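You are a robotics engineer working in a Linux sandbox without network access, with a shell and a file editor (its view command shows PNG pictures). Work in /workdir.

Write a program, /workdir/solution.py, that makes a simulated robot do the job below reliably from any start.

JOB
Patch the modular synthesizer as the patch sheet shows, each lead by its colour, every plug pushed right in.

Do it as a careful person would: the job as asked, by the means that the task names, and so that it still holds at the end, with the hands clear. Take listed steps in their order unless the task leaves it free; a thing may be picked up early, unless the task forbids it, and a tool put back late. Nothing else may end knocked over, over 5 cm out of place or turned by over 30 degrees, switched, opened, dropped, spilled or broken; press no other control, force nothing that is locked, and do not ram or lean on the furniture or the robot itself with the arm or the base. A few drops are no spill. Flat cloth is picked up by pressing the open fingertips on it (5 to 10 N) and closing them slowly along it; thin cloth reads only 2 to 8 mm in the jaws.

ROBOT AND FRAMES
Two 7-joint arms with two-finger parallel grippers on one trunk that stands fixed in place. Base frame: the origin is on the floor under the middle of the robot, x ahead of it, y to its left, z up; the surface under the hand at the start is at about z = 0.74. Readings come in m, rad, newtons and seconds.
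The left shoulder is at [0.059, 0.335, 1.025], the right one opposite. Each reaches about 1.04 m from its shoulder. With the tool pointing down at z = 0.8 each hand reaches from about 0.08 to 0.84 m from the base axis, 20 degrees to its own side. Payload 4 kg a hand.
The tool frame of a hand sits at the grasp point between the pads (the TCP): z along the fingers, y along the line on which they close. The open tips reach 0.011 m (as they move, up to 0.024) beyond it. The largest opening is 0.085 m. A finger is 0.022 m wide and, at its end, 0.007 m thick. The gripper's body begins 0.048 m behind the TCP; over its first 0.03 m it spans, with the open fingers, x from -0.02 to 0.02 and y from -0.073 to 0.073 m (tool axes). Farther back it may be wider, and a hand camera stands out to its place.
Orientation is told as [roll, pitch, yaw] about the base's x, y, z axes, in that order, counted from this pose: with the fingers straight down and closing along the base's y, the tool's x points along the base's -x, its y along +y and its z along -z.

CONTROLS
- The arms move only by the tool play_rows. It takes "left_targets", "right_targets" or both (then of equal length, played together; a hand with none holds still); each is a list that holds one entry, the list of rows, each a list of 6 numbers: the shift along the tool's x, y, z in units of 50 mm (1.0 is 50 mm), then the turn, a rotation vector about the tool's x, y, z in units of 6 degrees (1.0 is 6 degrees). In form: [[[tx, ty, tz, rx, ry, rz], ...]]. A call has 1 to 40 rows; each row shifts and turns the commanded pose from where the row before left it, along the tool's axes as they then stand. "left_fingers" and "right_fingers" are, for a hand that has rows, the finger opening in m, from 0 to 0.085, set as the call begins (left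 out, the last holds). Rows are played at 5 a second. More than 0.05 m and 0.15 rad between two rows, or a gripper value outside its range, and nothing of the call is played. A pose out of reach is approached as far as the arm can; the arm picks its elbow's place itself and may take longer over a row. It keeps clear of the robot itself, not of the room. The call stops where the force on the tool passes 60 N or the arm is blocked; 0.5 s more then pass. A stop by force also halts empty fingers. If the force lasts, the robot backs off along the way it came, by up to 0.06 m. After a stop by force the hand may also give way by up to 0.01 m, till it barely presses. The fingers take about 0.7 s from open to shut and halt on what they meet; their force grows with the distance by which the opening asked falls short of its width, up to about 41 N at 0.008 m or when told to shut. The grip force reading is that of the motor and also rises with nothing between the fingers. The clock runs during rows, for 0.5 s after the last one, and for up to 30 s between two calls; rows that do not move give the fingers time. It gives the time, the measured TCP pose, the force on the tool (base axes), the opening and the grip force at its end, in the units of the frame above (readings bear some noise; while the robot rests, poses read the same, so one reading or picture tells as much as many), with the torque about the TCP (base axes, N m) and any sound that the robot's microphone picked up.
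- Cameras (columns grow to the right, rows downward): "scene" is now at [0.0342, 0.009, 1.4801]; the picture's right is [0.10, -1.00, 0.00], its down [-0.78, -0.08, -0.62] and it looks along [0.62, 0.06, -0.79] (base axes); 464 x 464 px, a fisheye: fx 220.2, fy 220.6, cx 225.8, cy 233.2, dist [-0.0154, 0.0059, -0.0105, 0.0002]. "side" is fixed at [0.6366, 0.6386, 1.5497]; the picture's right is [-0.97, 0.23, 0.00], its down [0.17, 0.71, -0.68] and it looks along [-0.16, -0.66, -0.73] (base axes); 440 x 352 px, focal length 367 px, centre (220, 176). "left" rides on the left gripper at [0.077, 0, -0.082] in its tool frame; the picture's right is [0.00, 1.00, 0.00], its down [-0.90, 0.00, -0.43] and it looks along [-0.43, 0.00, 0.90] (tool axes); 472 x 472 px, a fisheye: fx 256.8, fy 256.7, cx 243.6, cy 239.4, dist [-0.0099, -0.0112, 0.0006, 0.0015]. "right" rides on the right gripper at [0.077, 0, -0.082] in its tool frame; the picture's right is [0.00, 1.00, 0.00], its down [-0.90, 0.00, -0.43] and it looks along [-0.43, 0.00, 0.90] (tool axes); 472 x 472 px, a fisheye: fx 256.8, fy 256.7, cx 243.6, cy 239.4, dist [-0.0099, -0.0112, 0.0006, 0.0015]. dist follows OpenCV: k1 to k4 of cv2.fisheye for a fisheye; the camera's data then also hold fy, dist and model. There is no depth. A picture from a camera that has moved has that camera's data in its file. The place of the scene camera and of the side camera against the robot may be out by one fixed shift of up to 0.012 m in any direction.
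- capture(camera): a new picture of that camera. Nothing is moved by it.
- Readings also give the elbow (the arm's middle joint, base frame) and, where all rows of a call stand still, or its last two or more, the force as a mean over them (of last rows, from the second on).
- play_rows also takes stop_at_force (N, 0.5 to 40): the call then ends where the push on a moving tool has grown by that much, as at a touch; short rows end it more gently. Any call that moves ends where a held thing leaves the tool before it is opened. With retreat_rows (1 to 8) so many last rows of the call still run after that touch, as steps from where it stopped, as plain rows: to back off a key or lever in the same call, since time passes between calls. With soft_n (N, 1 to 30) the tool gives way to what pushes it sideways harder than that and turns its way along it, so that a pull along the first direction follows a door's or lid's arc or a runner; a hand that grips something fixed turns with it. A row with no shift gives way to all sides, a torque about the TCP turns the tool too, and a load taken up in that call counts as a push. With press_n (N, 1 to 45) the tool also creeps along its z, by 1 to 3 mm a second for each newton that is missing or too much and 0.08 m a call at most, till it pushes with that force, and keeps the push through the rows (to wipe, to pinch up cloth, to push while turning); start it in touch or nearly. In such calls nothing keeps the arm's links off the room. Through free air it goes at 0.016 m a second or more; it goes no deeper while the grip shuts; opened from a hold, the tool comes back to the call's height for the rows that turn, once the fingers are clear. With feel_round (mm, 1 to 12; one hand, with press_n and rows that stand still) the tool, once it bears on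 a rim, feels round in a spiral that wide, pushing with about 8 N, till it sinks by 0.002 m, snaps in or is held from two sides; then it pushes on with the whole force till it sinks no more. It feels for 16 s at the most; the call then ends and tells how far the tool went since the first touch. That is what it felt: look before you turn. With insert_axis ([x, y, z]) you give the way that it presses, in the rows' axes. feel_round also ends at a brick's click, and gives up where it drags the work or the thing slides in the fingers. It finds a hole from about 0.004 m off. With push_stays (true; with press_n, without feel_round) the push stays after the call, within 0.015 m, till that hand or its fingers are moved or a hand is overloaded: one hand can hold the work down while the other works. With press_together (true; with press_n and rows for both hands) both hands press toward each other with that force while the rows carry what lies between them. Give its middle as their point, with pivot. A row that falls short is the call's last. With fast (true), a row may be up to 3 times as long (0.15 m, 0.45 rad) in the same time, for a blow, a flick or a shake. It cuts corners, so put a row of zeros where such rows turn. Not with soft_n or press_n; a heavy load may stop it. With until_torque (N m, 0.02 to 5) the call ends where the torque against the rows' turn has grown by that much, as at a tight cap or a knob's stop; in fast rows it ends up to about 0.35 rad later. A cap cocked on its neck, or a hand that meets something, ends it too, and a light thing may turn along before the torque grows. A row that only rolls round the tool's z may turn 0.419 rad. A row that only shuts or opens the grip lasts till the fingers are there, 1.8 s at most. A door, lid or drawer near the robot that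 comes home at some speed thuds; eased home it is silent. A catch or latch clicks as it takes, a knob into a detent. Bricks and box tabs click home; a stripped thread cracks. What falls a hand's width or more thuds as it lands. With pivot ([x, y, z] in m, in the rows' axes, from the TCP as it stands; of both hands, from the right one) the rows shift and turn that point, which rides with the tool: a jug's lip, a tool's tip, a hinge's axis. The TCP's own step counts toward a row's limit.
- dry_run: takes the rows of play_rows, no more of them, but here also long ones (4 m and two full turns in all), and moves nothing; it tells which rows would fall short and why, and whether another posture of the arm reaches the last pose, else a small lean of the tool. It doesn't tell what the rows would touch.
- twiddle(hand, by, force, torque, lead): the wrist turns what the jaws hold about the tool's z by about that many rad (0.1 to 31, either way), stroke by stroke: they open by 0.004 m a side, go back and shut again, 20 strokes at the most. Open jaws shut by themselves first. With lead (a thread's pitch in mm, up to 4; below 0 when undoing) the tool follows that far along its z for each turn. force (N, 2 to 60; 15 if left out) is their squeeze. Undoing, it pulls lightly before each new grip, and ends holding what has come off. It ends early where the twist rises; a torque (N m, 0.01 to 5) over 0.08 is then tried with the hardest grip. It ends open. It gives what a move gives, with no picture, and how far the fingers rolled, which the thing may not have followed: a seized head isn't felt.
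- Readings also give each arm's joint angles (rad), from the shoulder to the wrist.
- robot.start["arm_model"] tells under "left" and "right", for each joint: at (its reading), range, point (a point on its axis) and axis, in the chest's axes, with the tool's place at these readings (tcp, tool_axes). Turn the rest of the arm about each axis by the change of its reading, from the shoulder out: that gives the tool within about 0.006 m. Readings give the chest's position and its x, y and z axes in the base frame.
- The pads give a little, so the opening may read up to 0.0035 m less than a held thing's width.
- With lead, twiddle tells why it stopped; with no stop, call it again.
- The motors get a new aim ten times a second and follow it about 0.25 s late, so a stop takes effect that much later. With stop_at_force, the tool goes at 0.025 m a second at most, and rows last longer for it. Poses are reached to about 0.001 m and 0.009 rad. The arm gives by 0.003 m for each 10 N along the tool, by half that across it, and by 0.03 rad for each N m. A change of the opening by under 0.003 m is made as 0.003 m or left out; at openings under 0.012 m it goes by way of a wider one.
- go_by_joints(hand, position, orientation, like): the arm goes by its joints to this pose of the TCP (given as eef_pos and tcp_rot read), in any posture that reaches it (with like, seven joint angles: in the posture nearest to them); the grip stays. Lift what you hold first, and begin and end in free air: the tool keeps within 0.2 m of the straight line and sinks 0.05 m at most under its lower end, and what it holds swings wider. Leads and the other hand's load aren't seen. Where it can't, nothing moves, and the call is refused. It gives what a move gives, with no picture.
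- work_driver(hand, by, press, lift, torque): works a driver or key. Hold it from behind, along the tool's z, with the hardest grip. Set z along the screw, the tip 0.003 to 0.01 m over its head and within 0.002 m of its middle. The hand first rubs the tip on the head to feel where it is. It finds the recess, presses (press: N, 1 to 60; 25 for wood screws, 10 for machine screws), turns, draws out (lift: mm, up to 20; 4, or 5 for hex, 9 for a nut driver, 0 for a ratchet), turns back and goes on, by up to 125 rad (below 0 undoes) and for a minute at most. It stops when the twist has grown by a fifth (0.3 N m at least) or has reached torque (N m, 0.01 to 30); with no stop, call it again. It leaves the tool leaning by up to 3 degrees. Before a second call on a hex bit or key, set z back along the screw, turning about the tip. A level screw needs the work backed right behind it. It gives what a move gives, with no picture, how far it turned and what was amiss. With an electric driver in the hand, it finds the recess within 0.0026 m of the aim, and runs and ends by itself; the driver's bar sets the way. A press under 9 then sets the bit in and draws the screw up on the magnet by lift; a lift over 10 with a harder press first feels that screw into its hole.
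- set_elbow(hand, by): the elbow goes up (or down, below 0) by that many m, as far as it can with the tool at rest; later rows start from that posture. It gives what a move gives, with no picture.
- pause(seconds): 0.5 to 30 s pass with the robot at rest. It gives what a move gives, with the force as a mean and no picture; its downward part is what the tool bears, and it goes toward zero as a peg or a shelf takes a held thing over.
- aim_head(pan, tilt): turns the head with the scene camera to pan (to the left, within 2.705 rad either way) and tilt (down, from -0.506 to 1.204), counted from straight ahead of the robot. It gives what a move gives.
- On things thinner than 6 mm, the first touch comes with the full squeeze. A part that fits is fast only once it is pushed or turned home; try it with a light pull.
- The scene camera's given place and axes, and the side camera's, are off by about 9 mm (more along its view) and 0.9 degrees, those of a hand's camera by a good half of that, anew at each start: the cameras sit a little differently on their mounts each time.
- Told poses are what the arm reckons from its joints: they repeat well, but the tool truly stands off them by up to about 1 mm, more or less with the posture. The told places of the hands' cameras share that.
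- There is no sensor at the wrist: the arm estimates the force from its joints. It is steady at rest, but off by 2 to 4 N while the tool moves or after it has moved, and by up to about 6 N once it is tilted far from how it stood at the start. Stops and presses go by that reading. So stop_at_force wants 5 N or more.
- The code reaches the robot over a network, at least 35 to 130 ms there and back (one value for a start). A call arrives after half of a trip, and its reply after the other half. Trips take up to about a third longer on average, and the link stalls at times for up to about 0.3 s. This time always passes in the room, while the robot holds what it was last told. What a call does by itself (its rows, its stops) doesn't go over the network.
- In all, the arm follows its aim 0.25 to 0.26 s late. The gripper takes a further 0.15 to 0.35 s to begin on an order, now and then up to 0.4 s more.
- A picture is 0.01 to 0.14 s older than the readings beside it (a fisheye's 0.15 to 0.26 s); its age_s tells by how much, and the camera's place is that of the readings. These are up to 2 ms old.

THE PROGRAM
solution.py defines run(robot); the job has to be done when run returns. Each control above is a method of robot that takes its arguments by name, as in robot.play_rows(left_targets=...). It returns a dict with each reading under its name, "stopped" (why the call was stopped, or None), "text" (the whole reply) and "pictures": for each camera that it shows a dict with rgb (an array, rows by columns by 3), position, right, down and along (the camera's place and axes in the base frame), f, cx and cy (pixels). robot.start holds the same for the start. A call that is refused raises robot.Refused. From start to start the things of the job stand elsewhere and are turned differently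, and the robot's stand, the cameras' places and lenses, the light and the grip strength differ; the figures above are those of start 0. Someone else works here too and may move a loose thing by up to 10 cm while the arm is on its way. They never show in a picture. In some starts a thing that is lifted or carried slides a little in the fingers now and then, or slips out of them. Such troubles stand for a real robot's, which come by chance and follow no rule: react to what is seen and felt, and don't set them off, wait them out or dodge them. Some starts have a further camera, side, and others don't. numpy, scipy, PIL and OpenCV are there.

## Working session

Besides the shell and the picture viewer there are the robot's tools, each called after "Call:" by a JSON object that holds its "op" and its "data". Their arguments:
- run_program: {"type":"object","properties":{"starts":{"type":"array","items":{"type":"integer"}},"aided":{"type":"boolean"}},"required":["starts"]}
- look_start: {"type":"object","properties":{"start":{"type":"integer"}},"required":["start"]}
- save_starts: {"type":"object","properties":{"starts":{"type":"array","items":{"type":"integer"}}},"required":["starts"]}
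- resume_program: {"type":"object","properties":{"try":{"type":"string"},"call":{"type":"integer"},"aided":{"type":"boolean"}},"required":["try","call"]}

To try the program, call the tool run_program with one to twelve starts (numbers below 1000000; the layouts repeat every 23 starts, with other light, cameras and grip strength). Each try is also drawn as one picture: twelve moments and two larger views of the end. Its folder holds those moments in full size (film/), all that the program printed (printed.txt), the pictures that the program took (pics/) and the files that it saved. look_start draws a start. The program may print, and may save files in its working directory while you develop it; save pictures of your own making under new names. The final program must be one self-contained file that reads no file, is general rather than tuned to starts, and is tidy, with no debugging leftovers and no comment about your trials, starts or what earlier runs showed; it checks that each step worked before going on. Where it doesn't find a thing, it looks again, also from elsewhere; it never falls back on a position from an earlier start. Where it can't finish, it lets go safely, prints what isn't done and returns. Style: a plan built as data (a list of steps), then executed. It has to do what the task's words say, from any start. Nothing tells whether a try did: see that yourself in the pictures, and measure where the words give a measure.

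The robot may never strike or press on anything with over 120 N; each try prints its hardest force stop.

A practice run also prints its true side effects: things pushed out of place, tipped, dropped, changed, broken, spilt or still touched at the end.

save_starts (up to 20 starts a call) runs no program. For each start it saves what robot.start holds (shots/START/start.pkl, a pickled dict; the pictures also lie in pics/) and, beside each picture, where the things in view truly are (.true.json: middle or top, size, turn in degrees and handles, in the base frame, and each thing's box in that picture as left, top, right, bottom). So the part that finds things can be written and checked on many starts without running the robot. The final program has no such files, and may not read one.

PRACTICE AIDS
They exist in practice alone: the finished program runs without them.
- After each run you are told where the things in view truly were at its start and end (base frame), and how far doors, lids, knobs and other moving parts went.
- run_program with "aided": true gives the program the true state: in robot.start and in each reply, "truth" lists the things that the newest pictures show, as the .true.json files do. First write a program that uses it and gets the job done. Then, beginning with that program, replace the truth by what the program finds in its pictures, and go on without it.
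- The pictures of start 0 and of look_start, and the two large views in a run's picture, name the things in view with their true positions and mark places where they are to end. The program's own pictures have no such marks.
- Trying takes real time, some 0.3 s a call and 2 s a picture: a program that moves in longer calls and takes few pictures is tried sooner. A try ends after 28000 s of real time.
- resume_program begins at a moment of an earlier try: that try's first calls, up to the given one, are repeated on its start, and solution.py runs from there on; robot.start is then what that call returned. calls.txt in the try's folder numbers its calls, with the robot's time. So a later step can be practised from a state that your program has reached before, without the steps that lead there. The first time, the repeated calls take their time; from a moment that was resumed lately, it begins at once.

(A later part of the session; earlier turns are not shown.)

```bash
cd /workdir && sed -n 1,420p solution.py
```

```text
"""Patch a modular synthesizer as its patch sheet shows."""
from collections import Counter
from dataclasses import dataclass
from functools import cache
from itertools import permutations, product

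import cv2
import numpy as np
from scipy.optimize import least_squares
from scipy.spatial.transform import Rotation

HANDS = ("left", "right")
COLOURS = ("red", "yellow", "blue", "green", "orange", "white")

# Lengths are in m and angles in degrees.  The bench frame has its origin on the
# table under the middle jack, x into the panel, y to the left and z up.
TABLE_Z = 0.74
JACK_PITCH, JACK_Z, JACK_NUT = 0.030, 0.108, 0.0015
PANEL_FACES = "LLDDDLBBLLDDDLL"     # face behind each jack: light, dark or blue
JACKS = len(PANEL_FACES)
PANEL_HALF, PANEL_TOP, CASE_DEPTH = 0.235, 0.140, 0.08
SHEET_FOOT, SHEET_UP = np.array([0.09, 0.0, 0.15]), np.array([0.362, 0.0, 0.932])

# A plug, from the middle of its square body: the body's front, the pin's tip and the end of the tail.
PLUG_HALF, BODY_HALF, PIN_TIP, TAIL = 0.006, 0.013, 0.028, 0.023
CABLE = 0.0016                      # the radius of a lead's cable

# The leads' colours as log ratios of red and of blue to green.
TINTS = {"red": (1.35, -0.1), "yellow": (0.2, -1.45), "blue": (-0.55, 0.6),
         "green": (-0.9, -0.68), "orange": (0.78, -1.2)}
WHITE_TINT = (0.03, -0.14)
HUES = {"orange": 0.38, "yellow": 0.8}          # green between blue (0) and red (1), which a highlight leaves as it is
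GROUND_TINTS = ((0.28, -0.33), (-0.05, 0.1))    # the table and the dark faces

FINGER_TIP = 0.0235                 # how far the nearly shut fingers reach past the TCP
PAD_MARK = np.array([0.011, 0.0, -0.0145])     # where the camera sees the shut pads begin, in the tool frame
SHOULDER, WRIST, REACH = np.array([0.059, 0.335, 1.025]), 0.309, 0.705
REST_JOINTS = np.array([-0.52, 0.32, -0.7, 1.57, -2.89, -1.13, -0.2])
GRASP_OPENING = 0.025
SHUT = 0.002                        # an opening that squeezes a plug hard, but a cable only lightly
GIVE = 0.0004                       # how far the arm gives for each newton that it pushes
HOVER_Z, CARRY_Z = 0.168, 0.14      # the TCP and a carried plug clear the patched leads at these heights
HANG_X, HANG_Z = 0.075, 0.39        # a plug held this high lets the other hang free, so far behind it
TOP_Z = 0.5                         # held this high, the hanging plug passes over the patched leads
BEND = np.array([0.05, 0.0, 0.02])  # where the cable of a held plug turns down, in the tool frame
TAP_FORCE, PUSH_FORCE, PULL_FORCE = 17, 22, 12      # in N
# Where the pin is tried, in mm to the left and up from where the jack should be.
TAPS = ((0, 0), (0, -3), (0, 3), (0, -6), (0, 6), (2.5, -1.5), (-2.5, -1.5), (2.5, 1.5), (-2.5, 1.5))
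ATTEMPTS, ROUNDS = 8, 5             # for one step, and for the whole plan
PATIENCE = 3                        # failures with a plug before its lead is laid down anew


# ---------------------------------------------------------------- geometry

def turn(axis, degrees):
    return Rotation.from_euler(axis, degrees, degrees=True).as_matrix()


FINGERS_DOWN = np.diag([-1.0, 1.0, -1.0])


def tool_axes(tilt, yaw=0.0):
    """Tool axes with the fingers leaning forward by tilt and heading along yaw."""
    return turn("z", yaw) @ turn("y", -tilt) @ FINGERS_DOWN


def heading(yaw):
    return turn("z", yaw)[:, 0]


def yaw_of(vector):
    return np.degrees(np.arctan2(vector[1], vector[0]))


def pitch_of(pose):
    return -np.degrees(np.arcsin(np.clip(pose.R[2, 0], -1, 1)))


def unit(vectors):
    return vectors / (np.linalg.norm(vectors, axis=-1, keepdims=True) + 1e-12)


def jack_y(jack):
    return ((JACKS - 1) / 2 - jack) * JACK_PITCH


def jack_place(jack):
    return np.array([0.0, jack_y(jack), JACK_Z])


@dataclass
class Pose:
    p: np.ndarray
    R: np.ndarray

    def __matmul__(self, other):
        return Pose(self.p + self.R @ other.p, self.R @ other.R)

    def __call__(self, points):
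        return np.asarray(points) @ self.R.T + self.p

    def inverse(self):
        return Pose(-self.R.T @ self.p, self.R.T)

    def shifted(self, by):
        return Pose(self.p + np.asarray(by, float), self.R)


def pose_from(values):
    """Pose from a shift and a rotation vector."""
    return Pose(np.array(values[:3], float), Rotation.from_rotvec(values[3:6]).as_matrix())


def bench_pose(x, y, z, yaw):
    return Pose(np.array([x, y, z], float), turn("z", yaw))


@dataclass
class View:
    """A picture with its lens and its camera's pose (axes: right, down, along)."""
    rgb: np.ndarray
    lens: dict
    pose: Pose

    @classmethod
    def of(cls, picture):
        u, _, vt = np.linalg.svd(np.array([picture[k] for k in ("right", "down", "along")], float).T)
        lens = {"f": np.array([picture["f"], picture.get("fy", picture["f"])]),
                "c": np.array([picture["cx"], picture["cy"]]), "dist": picture.get("dist")}
        return cls(np.asarray(picture["rgb"], np.float32), lens,
                   Pose(np.array(picture["position"], float), u @ vt))

    def placed(self, pose):
        return View(self.rgb, self.lens, pose)

    def _stretch(self, angle):
        return np.polyval([*self.lens["dist"][::-1], 1.0], angle * angle)

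    def project(self, points):
        q = (np.asarray(points) - self.pose.p) @ self.pose.R
        if self.lens["dist"] is None:
            scale = 1 / np.maximum(q[..., 2], 1e-6)
        else:
            radius = np.hypot(q[..., 0], q[..., 1]) + 1e-12
            angle = np.arctan2(radius, q[..., 2])
            scale = angle * self._stretch(np.minimum(angle, 1.3)) / radius
        return q[..., :2] * scale[..., None] * self.lens["f"] + self.lens["c"]

    def rays(self, pixels):
        xy = (np.asarray(pixels, float) - self.lens["c"]) / self.lens["f"]
        radius = np.linalg.norm(xy, axis=-1, keepdims=True) + 1e-12
        angle = np.arctan(radius)
        if self.lens["dist"] is not None:
            for _ in range(6):
                angle = radius / self._stretch(np.minimum(angle, 1.3))
        return np.concatenate([xy / radius * np.sin(angle), np.cos(angle)], -1) @ self.pose.R.T

    def at_height(self, pixels, z):
        rays = self.rays(pixels)
        return self.pose.p + rays * ((z - self.pose.p[2]) / np.minimum(rays[..., 2:], -1e-6))

    def sample(self, points, image=None):
        """The picture's values at a two-dimensional array of points."""
        pixels = self.project(points).astype(np.float32)
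        return cv2.remap(self.rgb if image is None else image, pixels[..., 0], pixels[..., 1], cv2.INTER_LINEAR)


def patch_of_points(middle, right, down, half_width, half_height, step):
    """A grid of points in a plane, laid out like a picture."""
    nu, nv = round(half_width / step), round(half_height / step)
    u, v = np.meshgrid(np.arange(-nu, nu + 1) * step, np.arange(-nv, nv + 1) * step)
    return np.asarray(middle) + u[..., None] * np.asarray(right) + v[..., None] * np.asarray(down)


def correlation(samples, pattern):
    samples, pattern = samples - samples.mean(-1, keepdims=True), pattern - pattern.mean()
    return samples @ pattern / (np.linalg.norm(samples, axis=-1) * np.linalg.norm(pattern) + 1e-6)


# ---------------------------------------------------------------- finding the panel

def find_panel(view):
    """The bench's rough pose from the panel's light, dark and blue faces, and a score up to 1."""
    red, green, blue = np.moveaxis(cv2.GaussianBlur(view.rgb, (0, 0), 0.8) + 8, -1, 0)
    blueness = np.log(blue / red)
    count, _, stats, middles = cv2.connectedComponentsWithStats(
        ((blueness > 0.45) & (blue > 35) & (blue > green)).astype(np.uint8))
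    blobs = sorted(range(1, count), key=lambda k: -stats[k, cv2.CC_STAT_AREA])[:8]
    faces = np.repeat(list(PANEL_FACES), 6)
    marks = np.array([[0, jack_y(j) + dy, z] for j in range(JACKS)
                      for dy in (-0.009, 0.009) for z in (0.025, 0.070, 0.120)])
    blue_middle = marks[faces == "B"].mean(0)

    def best_of(xs, ys, yaws, anchor):
        found = []
        for yaw in yaws:
            places = np.array([[x, y, TABLE_Z] for x in xs for y in ys]) - turn("z", yaw) @ anchor
            points = places[:, None] + marks @ turn("z", yaw).T
            score = (0.7 * correlation(view.sample(points, np.log(red)), 1.0 * (faces == "L"))
                     + 0.3 * correlation(view.sample(points, blueness), 1.0 * (faces == "B")))
            found.append((score.max(), *places[score.argmax(), :2], yaw))
        return max(found)

    wide, fine = np.arange(-0.04, 0.041, 0.008), np.arange(-0.016, 0.017, 0.002)
    guesses = [best_of(x + wide, y + wide, np.arange(-75, 76, 3.0), blue_middle * [1, 1, 0])
               for x, y, _ in view.at_height(middles[blobs], TABLE_Z + blue_middle[2]) if 0.35 < np.hypot(x, y) < 1.2]
    if not guesses:
        return None, 0.0
    _, x, y, yaw = max(guesses)
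    score, x, y, yaw = best_of(x + fine, y + fine, yaw + np.arange(-4, 4.1, 0.5), np.zeros(3))
    return bench_pose(x, y, TABLE_Z, yaw), score


def spot_jacks(view, reach, least=0.85):
    """The pixel of each jack seen within reach of where the view (in the bench frame) expects it."""
    step, size = 0.0004, 20
    radius = np.hypot(*np.mgrid[-size:size + 1, -size:size + 1]) * step
    red, found = np.ascontiguousarray(view.rgb[..., 0]), {}
    for jack, face in enumerate(PANEL_FACES):
        sight = jack_place(jack) - view.pose.p
        if sight[0] < 0.45 * np.linalg.norm(sight):
            continue
        look = np.select([radius < 0.002, radius < 0.0055], [0.1, 0.6], 1.0 if face == "L" else 0.2)
        blur = max(1.5, 0.8 * np.linalg.norm(sight) / view.lens["f"][0] / step)
        half_width, half_height = min(reach, 0.014) + size * step, reach + size * step
        points = patch_of_points(jack_place(jack), (0, -1, 0), (0, 0, -1), half_width, half_height, step)
        match = cv2.matchTemplate(view.sample(points, red), cv2.GaussianBlur(look.astype(np.float32), (0, 0), blur),
                                  cv2.TM_CCOEFF_NORMED)
        row, col = np.unravel_index(match.argmax(), match.shape)
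        if match[row, col] > least and 0 < row < match.shape[0] - 1 and 0 < col < match.shape[1] - 1:
            down, right = ((a - c) / (2 * (a - 2 * b + c)) for a, b, c in
                           (match[row - 1:row + 2, col], match[row, col - 1:col + 2]))
            found[jack] = view.project(points[row + size, col + size] - np.array([0, right, down]) * step)
    return found


def spot_pads(view):
    """The pixel of the mark at the root of the shut pads, if it shows in this view (in the tool frame), as a list."""
    step = 0.0002
    y, z = np.moveaxis(patch_of_points((0, 0.009), (1, 0), (0, -1), 0.009, 0.013, step), -1, 0)
    look = cv2.GaussianBlur(((np.abs(y) > 0.0005) & (np.abs(y) < 0.0055) & (z > 0)).astype(np.float32), (0, 0), 2)
    points = patch_of_points(PAD_MARK + [0, 0, 0.009], (0, 1, 0), (0, 0, -1), 0.019, 0.025, step)
    match = cv2.matchTemplate(view.sample(points).min(-1), look, cv2.TM_CCOEFF_NORMED)
    row, col = np.unravel_index(match.argmax(), match.shape)
    mark = view.project(points[row + len(look) // 2, col + look.shape[1] // 2] - [0, 0, 0.009])
    return [mark] if match[row, col] > 0.75 else []


def calibrate(views, pads, bench, mount):
    """Fit the bench's pose and the camera's seat on its mount to the jacks in views (base frame) and the pads."""
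    def unpack(x):
        return bench_pose(*x[:3] / 1000, x[3]), pose_from([*x[4:7] / 1000, *np.radians(x[7:])])

    def misses(x, seen):
        bench, mount = unpack(x)
        return np.concatenate([view.placed(view.pose @ mount).project(bench(jack_place(jack))) - pixel
                               for view, jacks in zip(views, seen) for jack, pixel in jacks.items()]
                              + [x[4:7] / 15, x[7:] / 2] + [[(x[2] - 1000 * TABLE_Z) / 2]] * 12
                              + [(pads.placed(pads.pose @ mount).project(PAD_MARK) - mark) / 2 for mark in marks] * 30)

    marks = spot_pads(pads)
    x = np.r_[1000 * bench.p, yaw_of(bench.R[:, 0]), 1000 * mount.p, Rotation.from_matrix(mount.R).as_rotvec(True)]
    for reach in (0.035, 0.012, 0.006, 0.003):
        seen = [spot_jacks(view.placed(bench.inverse() @ view.pose @ mount), reach) for view in views]
        fit = least_squares(misses, x, args=(seen,), loss="cauchy", f_scale=min(reach, 0.012) * 150)
        x = fit.x
        bench, mount = unpack(x)
    return bench, mount, [len(jacks) for jacks in seen], np.median(np.abs(fit.fun))


# ---------------------------------------------------------------- reading the sheet

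def read_sheet(view):
    """The two jacks of each colour, from the arcs of the sheet's diagram; None if they don't pair up."""
    step, down = 0.0005, -SHEET_UP
    flat = view.sample(patch_of_points(SHEET_FOOT + 0.045 * SHEET_UP, (0, -1, 0), down, 0.29, 0.05, step))
    rows, cols = np.mgrid[-16:17, -16:17]
    dot = cv2.GaussianBlur((np.hypot(rows, cols) > 10).astype(np.float32), (0, 0), 2.5)
    match = cv2.matchTemplate(np.ascontiguousarray(flat.min(-1)), dot, cv2.TM_CCOEFF_NORMED)
    match = cv2.GaussianBlur(match, (0, 0), 1.5)
    best, counts = (0.0,), np.arange(JACKS) - (JACKS - 1) / 2
    middles = np.mgrid[20:len(match) - 20, 470:match.shape[1] - 470].reshape(2, -1, 1)
    for pitch in np.arange(0.028, 0.032, 0.0001) / step:
        for slope in np.arange(-1.0, 1.1, 0.25):
            rows, cols = middles + np.round([counts * slope, counts * pitch]).astype(int)[:, None]
            score = match[rows, cols].mean(1)
            best = max(best, (score.max(), *rows[score.argmax()] + 16, *cols[score.argmax()] + 16))
    if best[0] < 0.45:
        return None
    ends = {}
    for jack, (row, col) in enumerate(np.reshape(best[1:], (2, JACKS)).T.astype(int)):
        paper = np.median(flat[row - 34:row - 22, col - 28:col + 29].reshape(-1, 3), 0)
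        above = flat[row - 16:row - 8, col - 2:col + 3].mean((0, 1)) / paper
        within = flat[row - 6:row - 1, col - 2:col + 3].mean() / paper.mean()
        tint = chroma(150 * above)
        if np.linalg.norm(tint) > 0.3:
            ends.setdefault(max(TINTS, key=lambda c: unit(TINTS[c]) @ tint), []).append(jack)
        elif within > 0.55:
            ends.setdefault("white", []).append(jack)
    return ends if set(ends) == set(COLOURS) and all(len(e) == 2 for e in ends.values()) else None


# ---------------------------------------------------------------- finding plugs

def chroma(rgb):
    """Log ratios of red and of blue to green."""
    logs = np.log(np.asarray(rgb) + 4)
    return logs[..., [0, 2]] - logs[..., 1:2]


def ramp(values, zero, one):
    return np.clip((values - zero) / (one - zero), 0, 1).astype(np.float32)


def colour_maps(rgb):
    """For each lead, how surely each pixel has its colour (0 to 1)."""
    smooth = cv2.GaussianBlur(rgb, (0, 0), 0.6)
    red, green, blue = np.moveaxis(smooth, -1, 0)
    tint, maps = chroma(smooth), {}
    lit = ramp(smooth.max(-1), 12, 22)
    warmth = np.maximum(red - blue, 1)
    vivid = ramp(warmth / (cv2.medianBlur(warmth.astype(np.uint8), 61) + 6), 1.4, 1.8) * ramp(warmth, 40, 60)
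    for colour, pure in TINTS.items():
        ground = np.array([0.0, 0.05]) if colour == "blue" else np.array([0.18, -0.25])
        way, away = np.subtract(pure, ground), tint - ground
        along = away @ way / (way @ way)
        aside = np.abs(away @ [way[1], -way[0]]) / (way @ way) / np.maximum(along, 0.01)
        wide = 0.3 if colour in HUES else 0.55
        maps[colour] = ramp(along, 0.22, 0.62) * ramp(aside, wide + 0.08, wide - 0.08) * lit
        if colour in HUES:
            glint = vivid * ramp(along, 0.2, 0.28) * ramp(np.abs((green - blue) / warmth - HUES[colour]), 0.17, 0.12)
            maps[colour] = np.maximum(maps[colour], glint)
    around = 4 + np.maximum(cv2.medianBlur(blue.astype(np.uint8), 61),
                            cv2.morphologyEx(blue, cv2.MORPH_OPEN, np.ones((27, 27))))
    maps["white"] = (ramp(np.log((blue + 4) / around), 0.3, 0.75)
                     * ramp(np.linalg.norm(tint - WHITE_TINT, axis=-1), 0.30, 0.18))
    return maps


@dataclass
class Sight:
    """A view in the bench frame, with the leads' colours and the pixels that tell anything."""
    view: View
    maps: dict
    clear: np.ndarray

    @property
    def any_lead(self):
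        return np.max(list(self.maps.values()), 0)

    def evidence(self, colour):
        """The colour's map, and the weight of each pixel: other leads may hide this one."""
        others = np.max([m for c, m in self.maps.items() if c != colour], 0)
        return self.maps[colour], self.clear * (1 - cv2.dilate(others, np.ones((2, 2))) * (1 - self.maps[colour]))


def corners(*spans):
    return np.array([[x, y, z] for x in spans[0] for y in spans[1] for z in spans[2]], float)


def rod(*rings):
    """Points round a rod along x, given as (x, radius) pairs."""
    return np.array([[x, r * np.cos(a), r * np.sin(a)] for x, r in rings for a in np.arange(8) * np.pi / 4])


def bevelled(half, bevel):
    return np.vstack([corners(*[(-h, h) for h in np.array(half) - bevel * (1 - np.eye(3)[k])]) for k in range(3)])


PLUG_PARTS = (bevelled((BODY_HALF, PLUG_HALF, PLUG_HALF), 0.0013),
              rod((-BODY_HALF, 0.0037), (-TAIL, 0.0028)), rod((-TAIL, 0.0018), (-TAIL - 0.007, 0.0018)))
PIN = rod((BODY_HALF + 0.002, 0.0018), (PIN_TIP, 0.0018))


def plug_pose(place, yaw, pitch=0.0, roll=0.0):
    """A plug's frame: the middle of its body, with x along the pin; pitch is nose down."""
    return Pose(np.array(place, float), Rotation.from_euler("xyz", [roll, pitch, yaw], degrees=True).as_matrix())


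def outside_plug(view, pose, pixels, parts=PLUG_PARTS):
    """How far each pixel lies outside the outline of a plug, in pixels."""
    distances = []
    for part in parts:
        points = view.project(pose(part))
        hull = points[cv2.convexHull(points.astype(np.float32), returnPoints=False)[:, 0]]
        normals = unit((np.roll(hull, -1, 0) - hull) @ [[0, -1], [1, 0]])
        distances.append((pixels @ normals.T - (hull * normals).sum(1)).max(1))
    return np.min(distances, 0)


def fit_outline(sights, colour, pose_of, start, prior):
    """Fit a plug's outline to its colour in the sights.  Gives the values fitted and each sight's overlap."""
    x = np.array([*start, 0.0])         # the last value is how far the colour bleeds, in pixels
    for softness, margin in ((1.0, 0.007), (0.4, 0.004)):
        windows = []
        for sight in sights:
            seen, weight = sight.evidence(colour)
            outline = sight.view.project(pose_of(x)(np.vstack([*PLUG_PARTS, PIN])))
            reach = margin * sight.view.lens["f"][0] / np.linalg.norm(pose_of(x).p - sight.view.pose.p)
            low = np.clip(outline.min(0) - reach, 0, np.array(seen.shape[::-1]) - 2).astype(int)
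            high = np.clip(outline.max(0) + reach, low + 1, np.array(seen.shape[::-1]) - 1).astype(int)
            pixels = np.mgrid[low[0]:high[0] + 1, low[1]:high[1] + 1].reshape(2, -1).T
            pixels = pixels[outside_plug(sight.view, pose_of(x), pixels, (*PLUG_PARTS, PIN)) < reach]
            if colour == "white":
                pixels = pixels[outside_plug(sight.view, pose_of(x), pixels, (PIN,)) > 1]
            windows.append((sight.view, pixels, seen[pixels[:, 1], pixels[:, 0]], weight[pixels[:, 1], pixels[:, 0]]))

        def drawn(x):
            pose = pose_of(x)
            return [0.5 - 0.5 * np.tanh((outside_plug(view, pose, pixels) - x[-1]) / (2 * softness))
                    for view, pixels, _, _ in windows]

        def misses(x):
            return np.concatenate([(d - seen) * weight for d, (_, _, seen, weight) in zip(drawn(x), windows)]
                                  + [prior(x), 3 * x[-1:]])

        x = least_squares(misses, x, xtol=1e-4, ftol=1e-3, max_nfev=15, x_scale="jac").x
    overlaps = [np.minimum(d, seen) @ weight / (np.maximum(d, seen) @ weight + 1e-6) if d @ weight > 0.5 * d.sum() > 0
                else np.nan for d, (_, _, seen, weight) in zip(drawn(x), windows)]
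    return x, np.array(overlaps)
```

Call:
{"op": "run_program", "data": {"starts": [2300,4604]}}

```text
start 2300: the program ran to its end; ended at 777 s after 403 calls; force stops 0; side effects: none; picture: runs/033_start2300/film.png
truly, at the start (base frame, m): yellow patch lead middle [0.436, 0.32, 0.742]; yellow patch plug middle [0.546, 0.339, 0.746], turned -94.0 degrees; yellow patch plug middle [0.542, 0.285, 0.746], turned -94.0 degrees; green patch lead middle [0.528, 0.167, 0.743]; green patch plug middle [0.632, 0.206, 0.746], turned -84.0 degrees; green patch plug middle [0.638, 0.152, 0.746], turned -84.0 degrees; red patch lead middle [0.468, 0.091, 0.743]; red patch plug middle [0.579, 0.095, 0.746], turned -101.0 degrees; red patch plug middle [0.568, 0.043, 0.746], turned -103.0 degrees; white patch lead middle [0.557, 0.026, 0.744]; white patch plug middle [0.659, 0.081, 0.746], turned -74.0 degrees; white patch plug middle [0.661, 0.027, 0.746], turned -73.0 degrees; blue patch lead middle [0.558, -0.048, 0.744]; blue patch plug middle [0.661, -0.032, 0.746], turned -96.0 degrees; blue patch plug middle [0.668, -0.085, 0.746], turned -97.0 degrees; orange patch lead middle [0.591, -0.343, 0.743]
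truly, at the end (base frame, m): yellow patch lead middle [0.615, 0.093, 0.83]; yellow patch plug middle [0.69, -0.01, 0.848], turned -90.0 degrees; yellow patch plug middle [0.69, 0.2, 0.848], turned -90.0 degrees; green patch lead middle [0.599, -0.027, 0.823]; green patch plug middle [0.69, 0.02, 0.848], turned 89.0 degrees; green patch plug middle [0.69, -0.07, 0.848], turned -71.0 degrees; red patch lead middle [0.598, 0.197, 0.804]; red patch plug middle [0.69, 0.23, 0.848], turned -90.0 degrees; red patch plug middle [0.69, 0.17, 0.848], turned -90.0 degrees; white patch lead middle [0.601, -0.137, 0.809]; white patch plug middle [0.69, -0.16, 0.848], turned -39.0 degrees; white patch plug middle [0.69, -0.13, 0.848], turned -90.0 degrees; blue patch lead middle [0.607, 0.076, 0.805]; blue patch plug middle [0.69, 0.05, 0.848], turned -90.0 degrees; blue patch plug middle [0.69, 0.11, 0.848], turned -90.0 degrees; orange patch lead middle [0.595, -0.066, 0.817]
all leads are patched

start 4604: the program ran to its end; ended at 881 s after 471 calls; force stops 0; side effects: none; picture: runs/033_start4604/film.png
truly, at the start (base frame, m): yellow patch lead middle [0.736, -0.172, 0.744]; yellow patch plug middle [0.844, -0.197, 0.746], turned -117.0 degrees; yellow patch plug middle [0.819, -0.245, 0.746], turned -117.0 degrees; green patch lead middle [0.701, -0.237, 0.744]; green patch plug middle [0.751, -0.335, 0.746], turned -167.0 degrees; green patch plug middle [0.699, -0.348, 0.746], turned -167.0 degrees; red patch lead middle [0.557, -0.294, 0.743]; red patch plug middle [0.647, -0.359, 0.746], turned -140.0 degrees; red patch plug middle [0.605, -0.394, 0.746], turned -140.0 degrees; white patch lead middle [0.502, -0.448, 0.745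]; white patch plug middle [0.604, -0.486, 0.746], turned -124.0 degrees; white patch plug middle [0.574, -0.531, 0.746], turned -124.0 degrees; blue patch lead middle [0.415, -0.372, 0.743]; blue patch plug middle [0.514, -0.423, 0.746], turned -131.0 degrees; blue patch plug middle [0.479, -0.464, 0.746], turned -131.0 degrees; orange patch lead middle [0.341, -0.549, 0.743]
truly, at the end (base frame, m): yellow patch lead middle [0.641, -0.364, 0.825]; yellow patch plug middle [0.622, -0.495, 0.848], turned -136.0 degrees; yellow patch plug middle [0.771, -0.346, 0.848], turned -135.0 degrees; green patch lead middle [0.552, -0.441, 0.819]; green patch plug middle [0.643, -0.474, 0.848], turned 35.0 degrees; green patch plug middle [0.58, -0.537, 0.848], turned 45.0 degrees; red patch lead middle [0.701, -0.275, 0.814]; red patch plug middle [0.792, -0.325, 0.848], turned -135.0 degrees; red patch plug middle [0.749, -0.368, 0.848], turned -135.0 degrees; white patch lead middle [0.455, -0.521, 0.823]; white patch plug middle [0.516, -0.601, 0.848], turned 177.0 degrees; white patch plug middle [0.537, -0.58, 0.848], turned 45.0 degrees; blue patch lead middle [0.634, -0.379, 0.796]; blue patch plug middle [0.665, -0.452, 0.848], turned 113.0 degrees; blue patch plug middle [0.707, -0.41, 0.848], turned -135.0 degrees; orange patch lead middle [0.516, -0.47, 0.815]
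the blue plug does not go into its jack
the fingers missed the blue plug
all leads are patched
```

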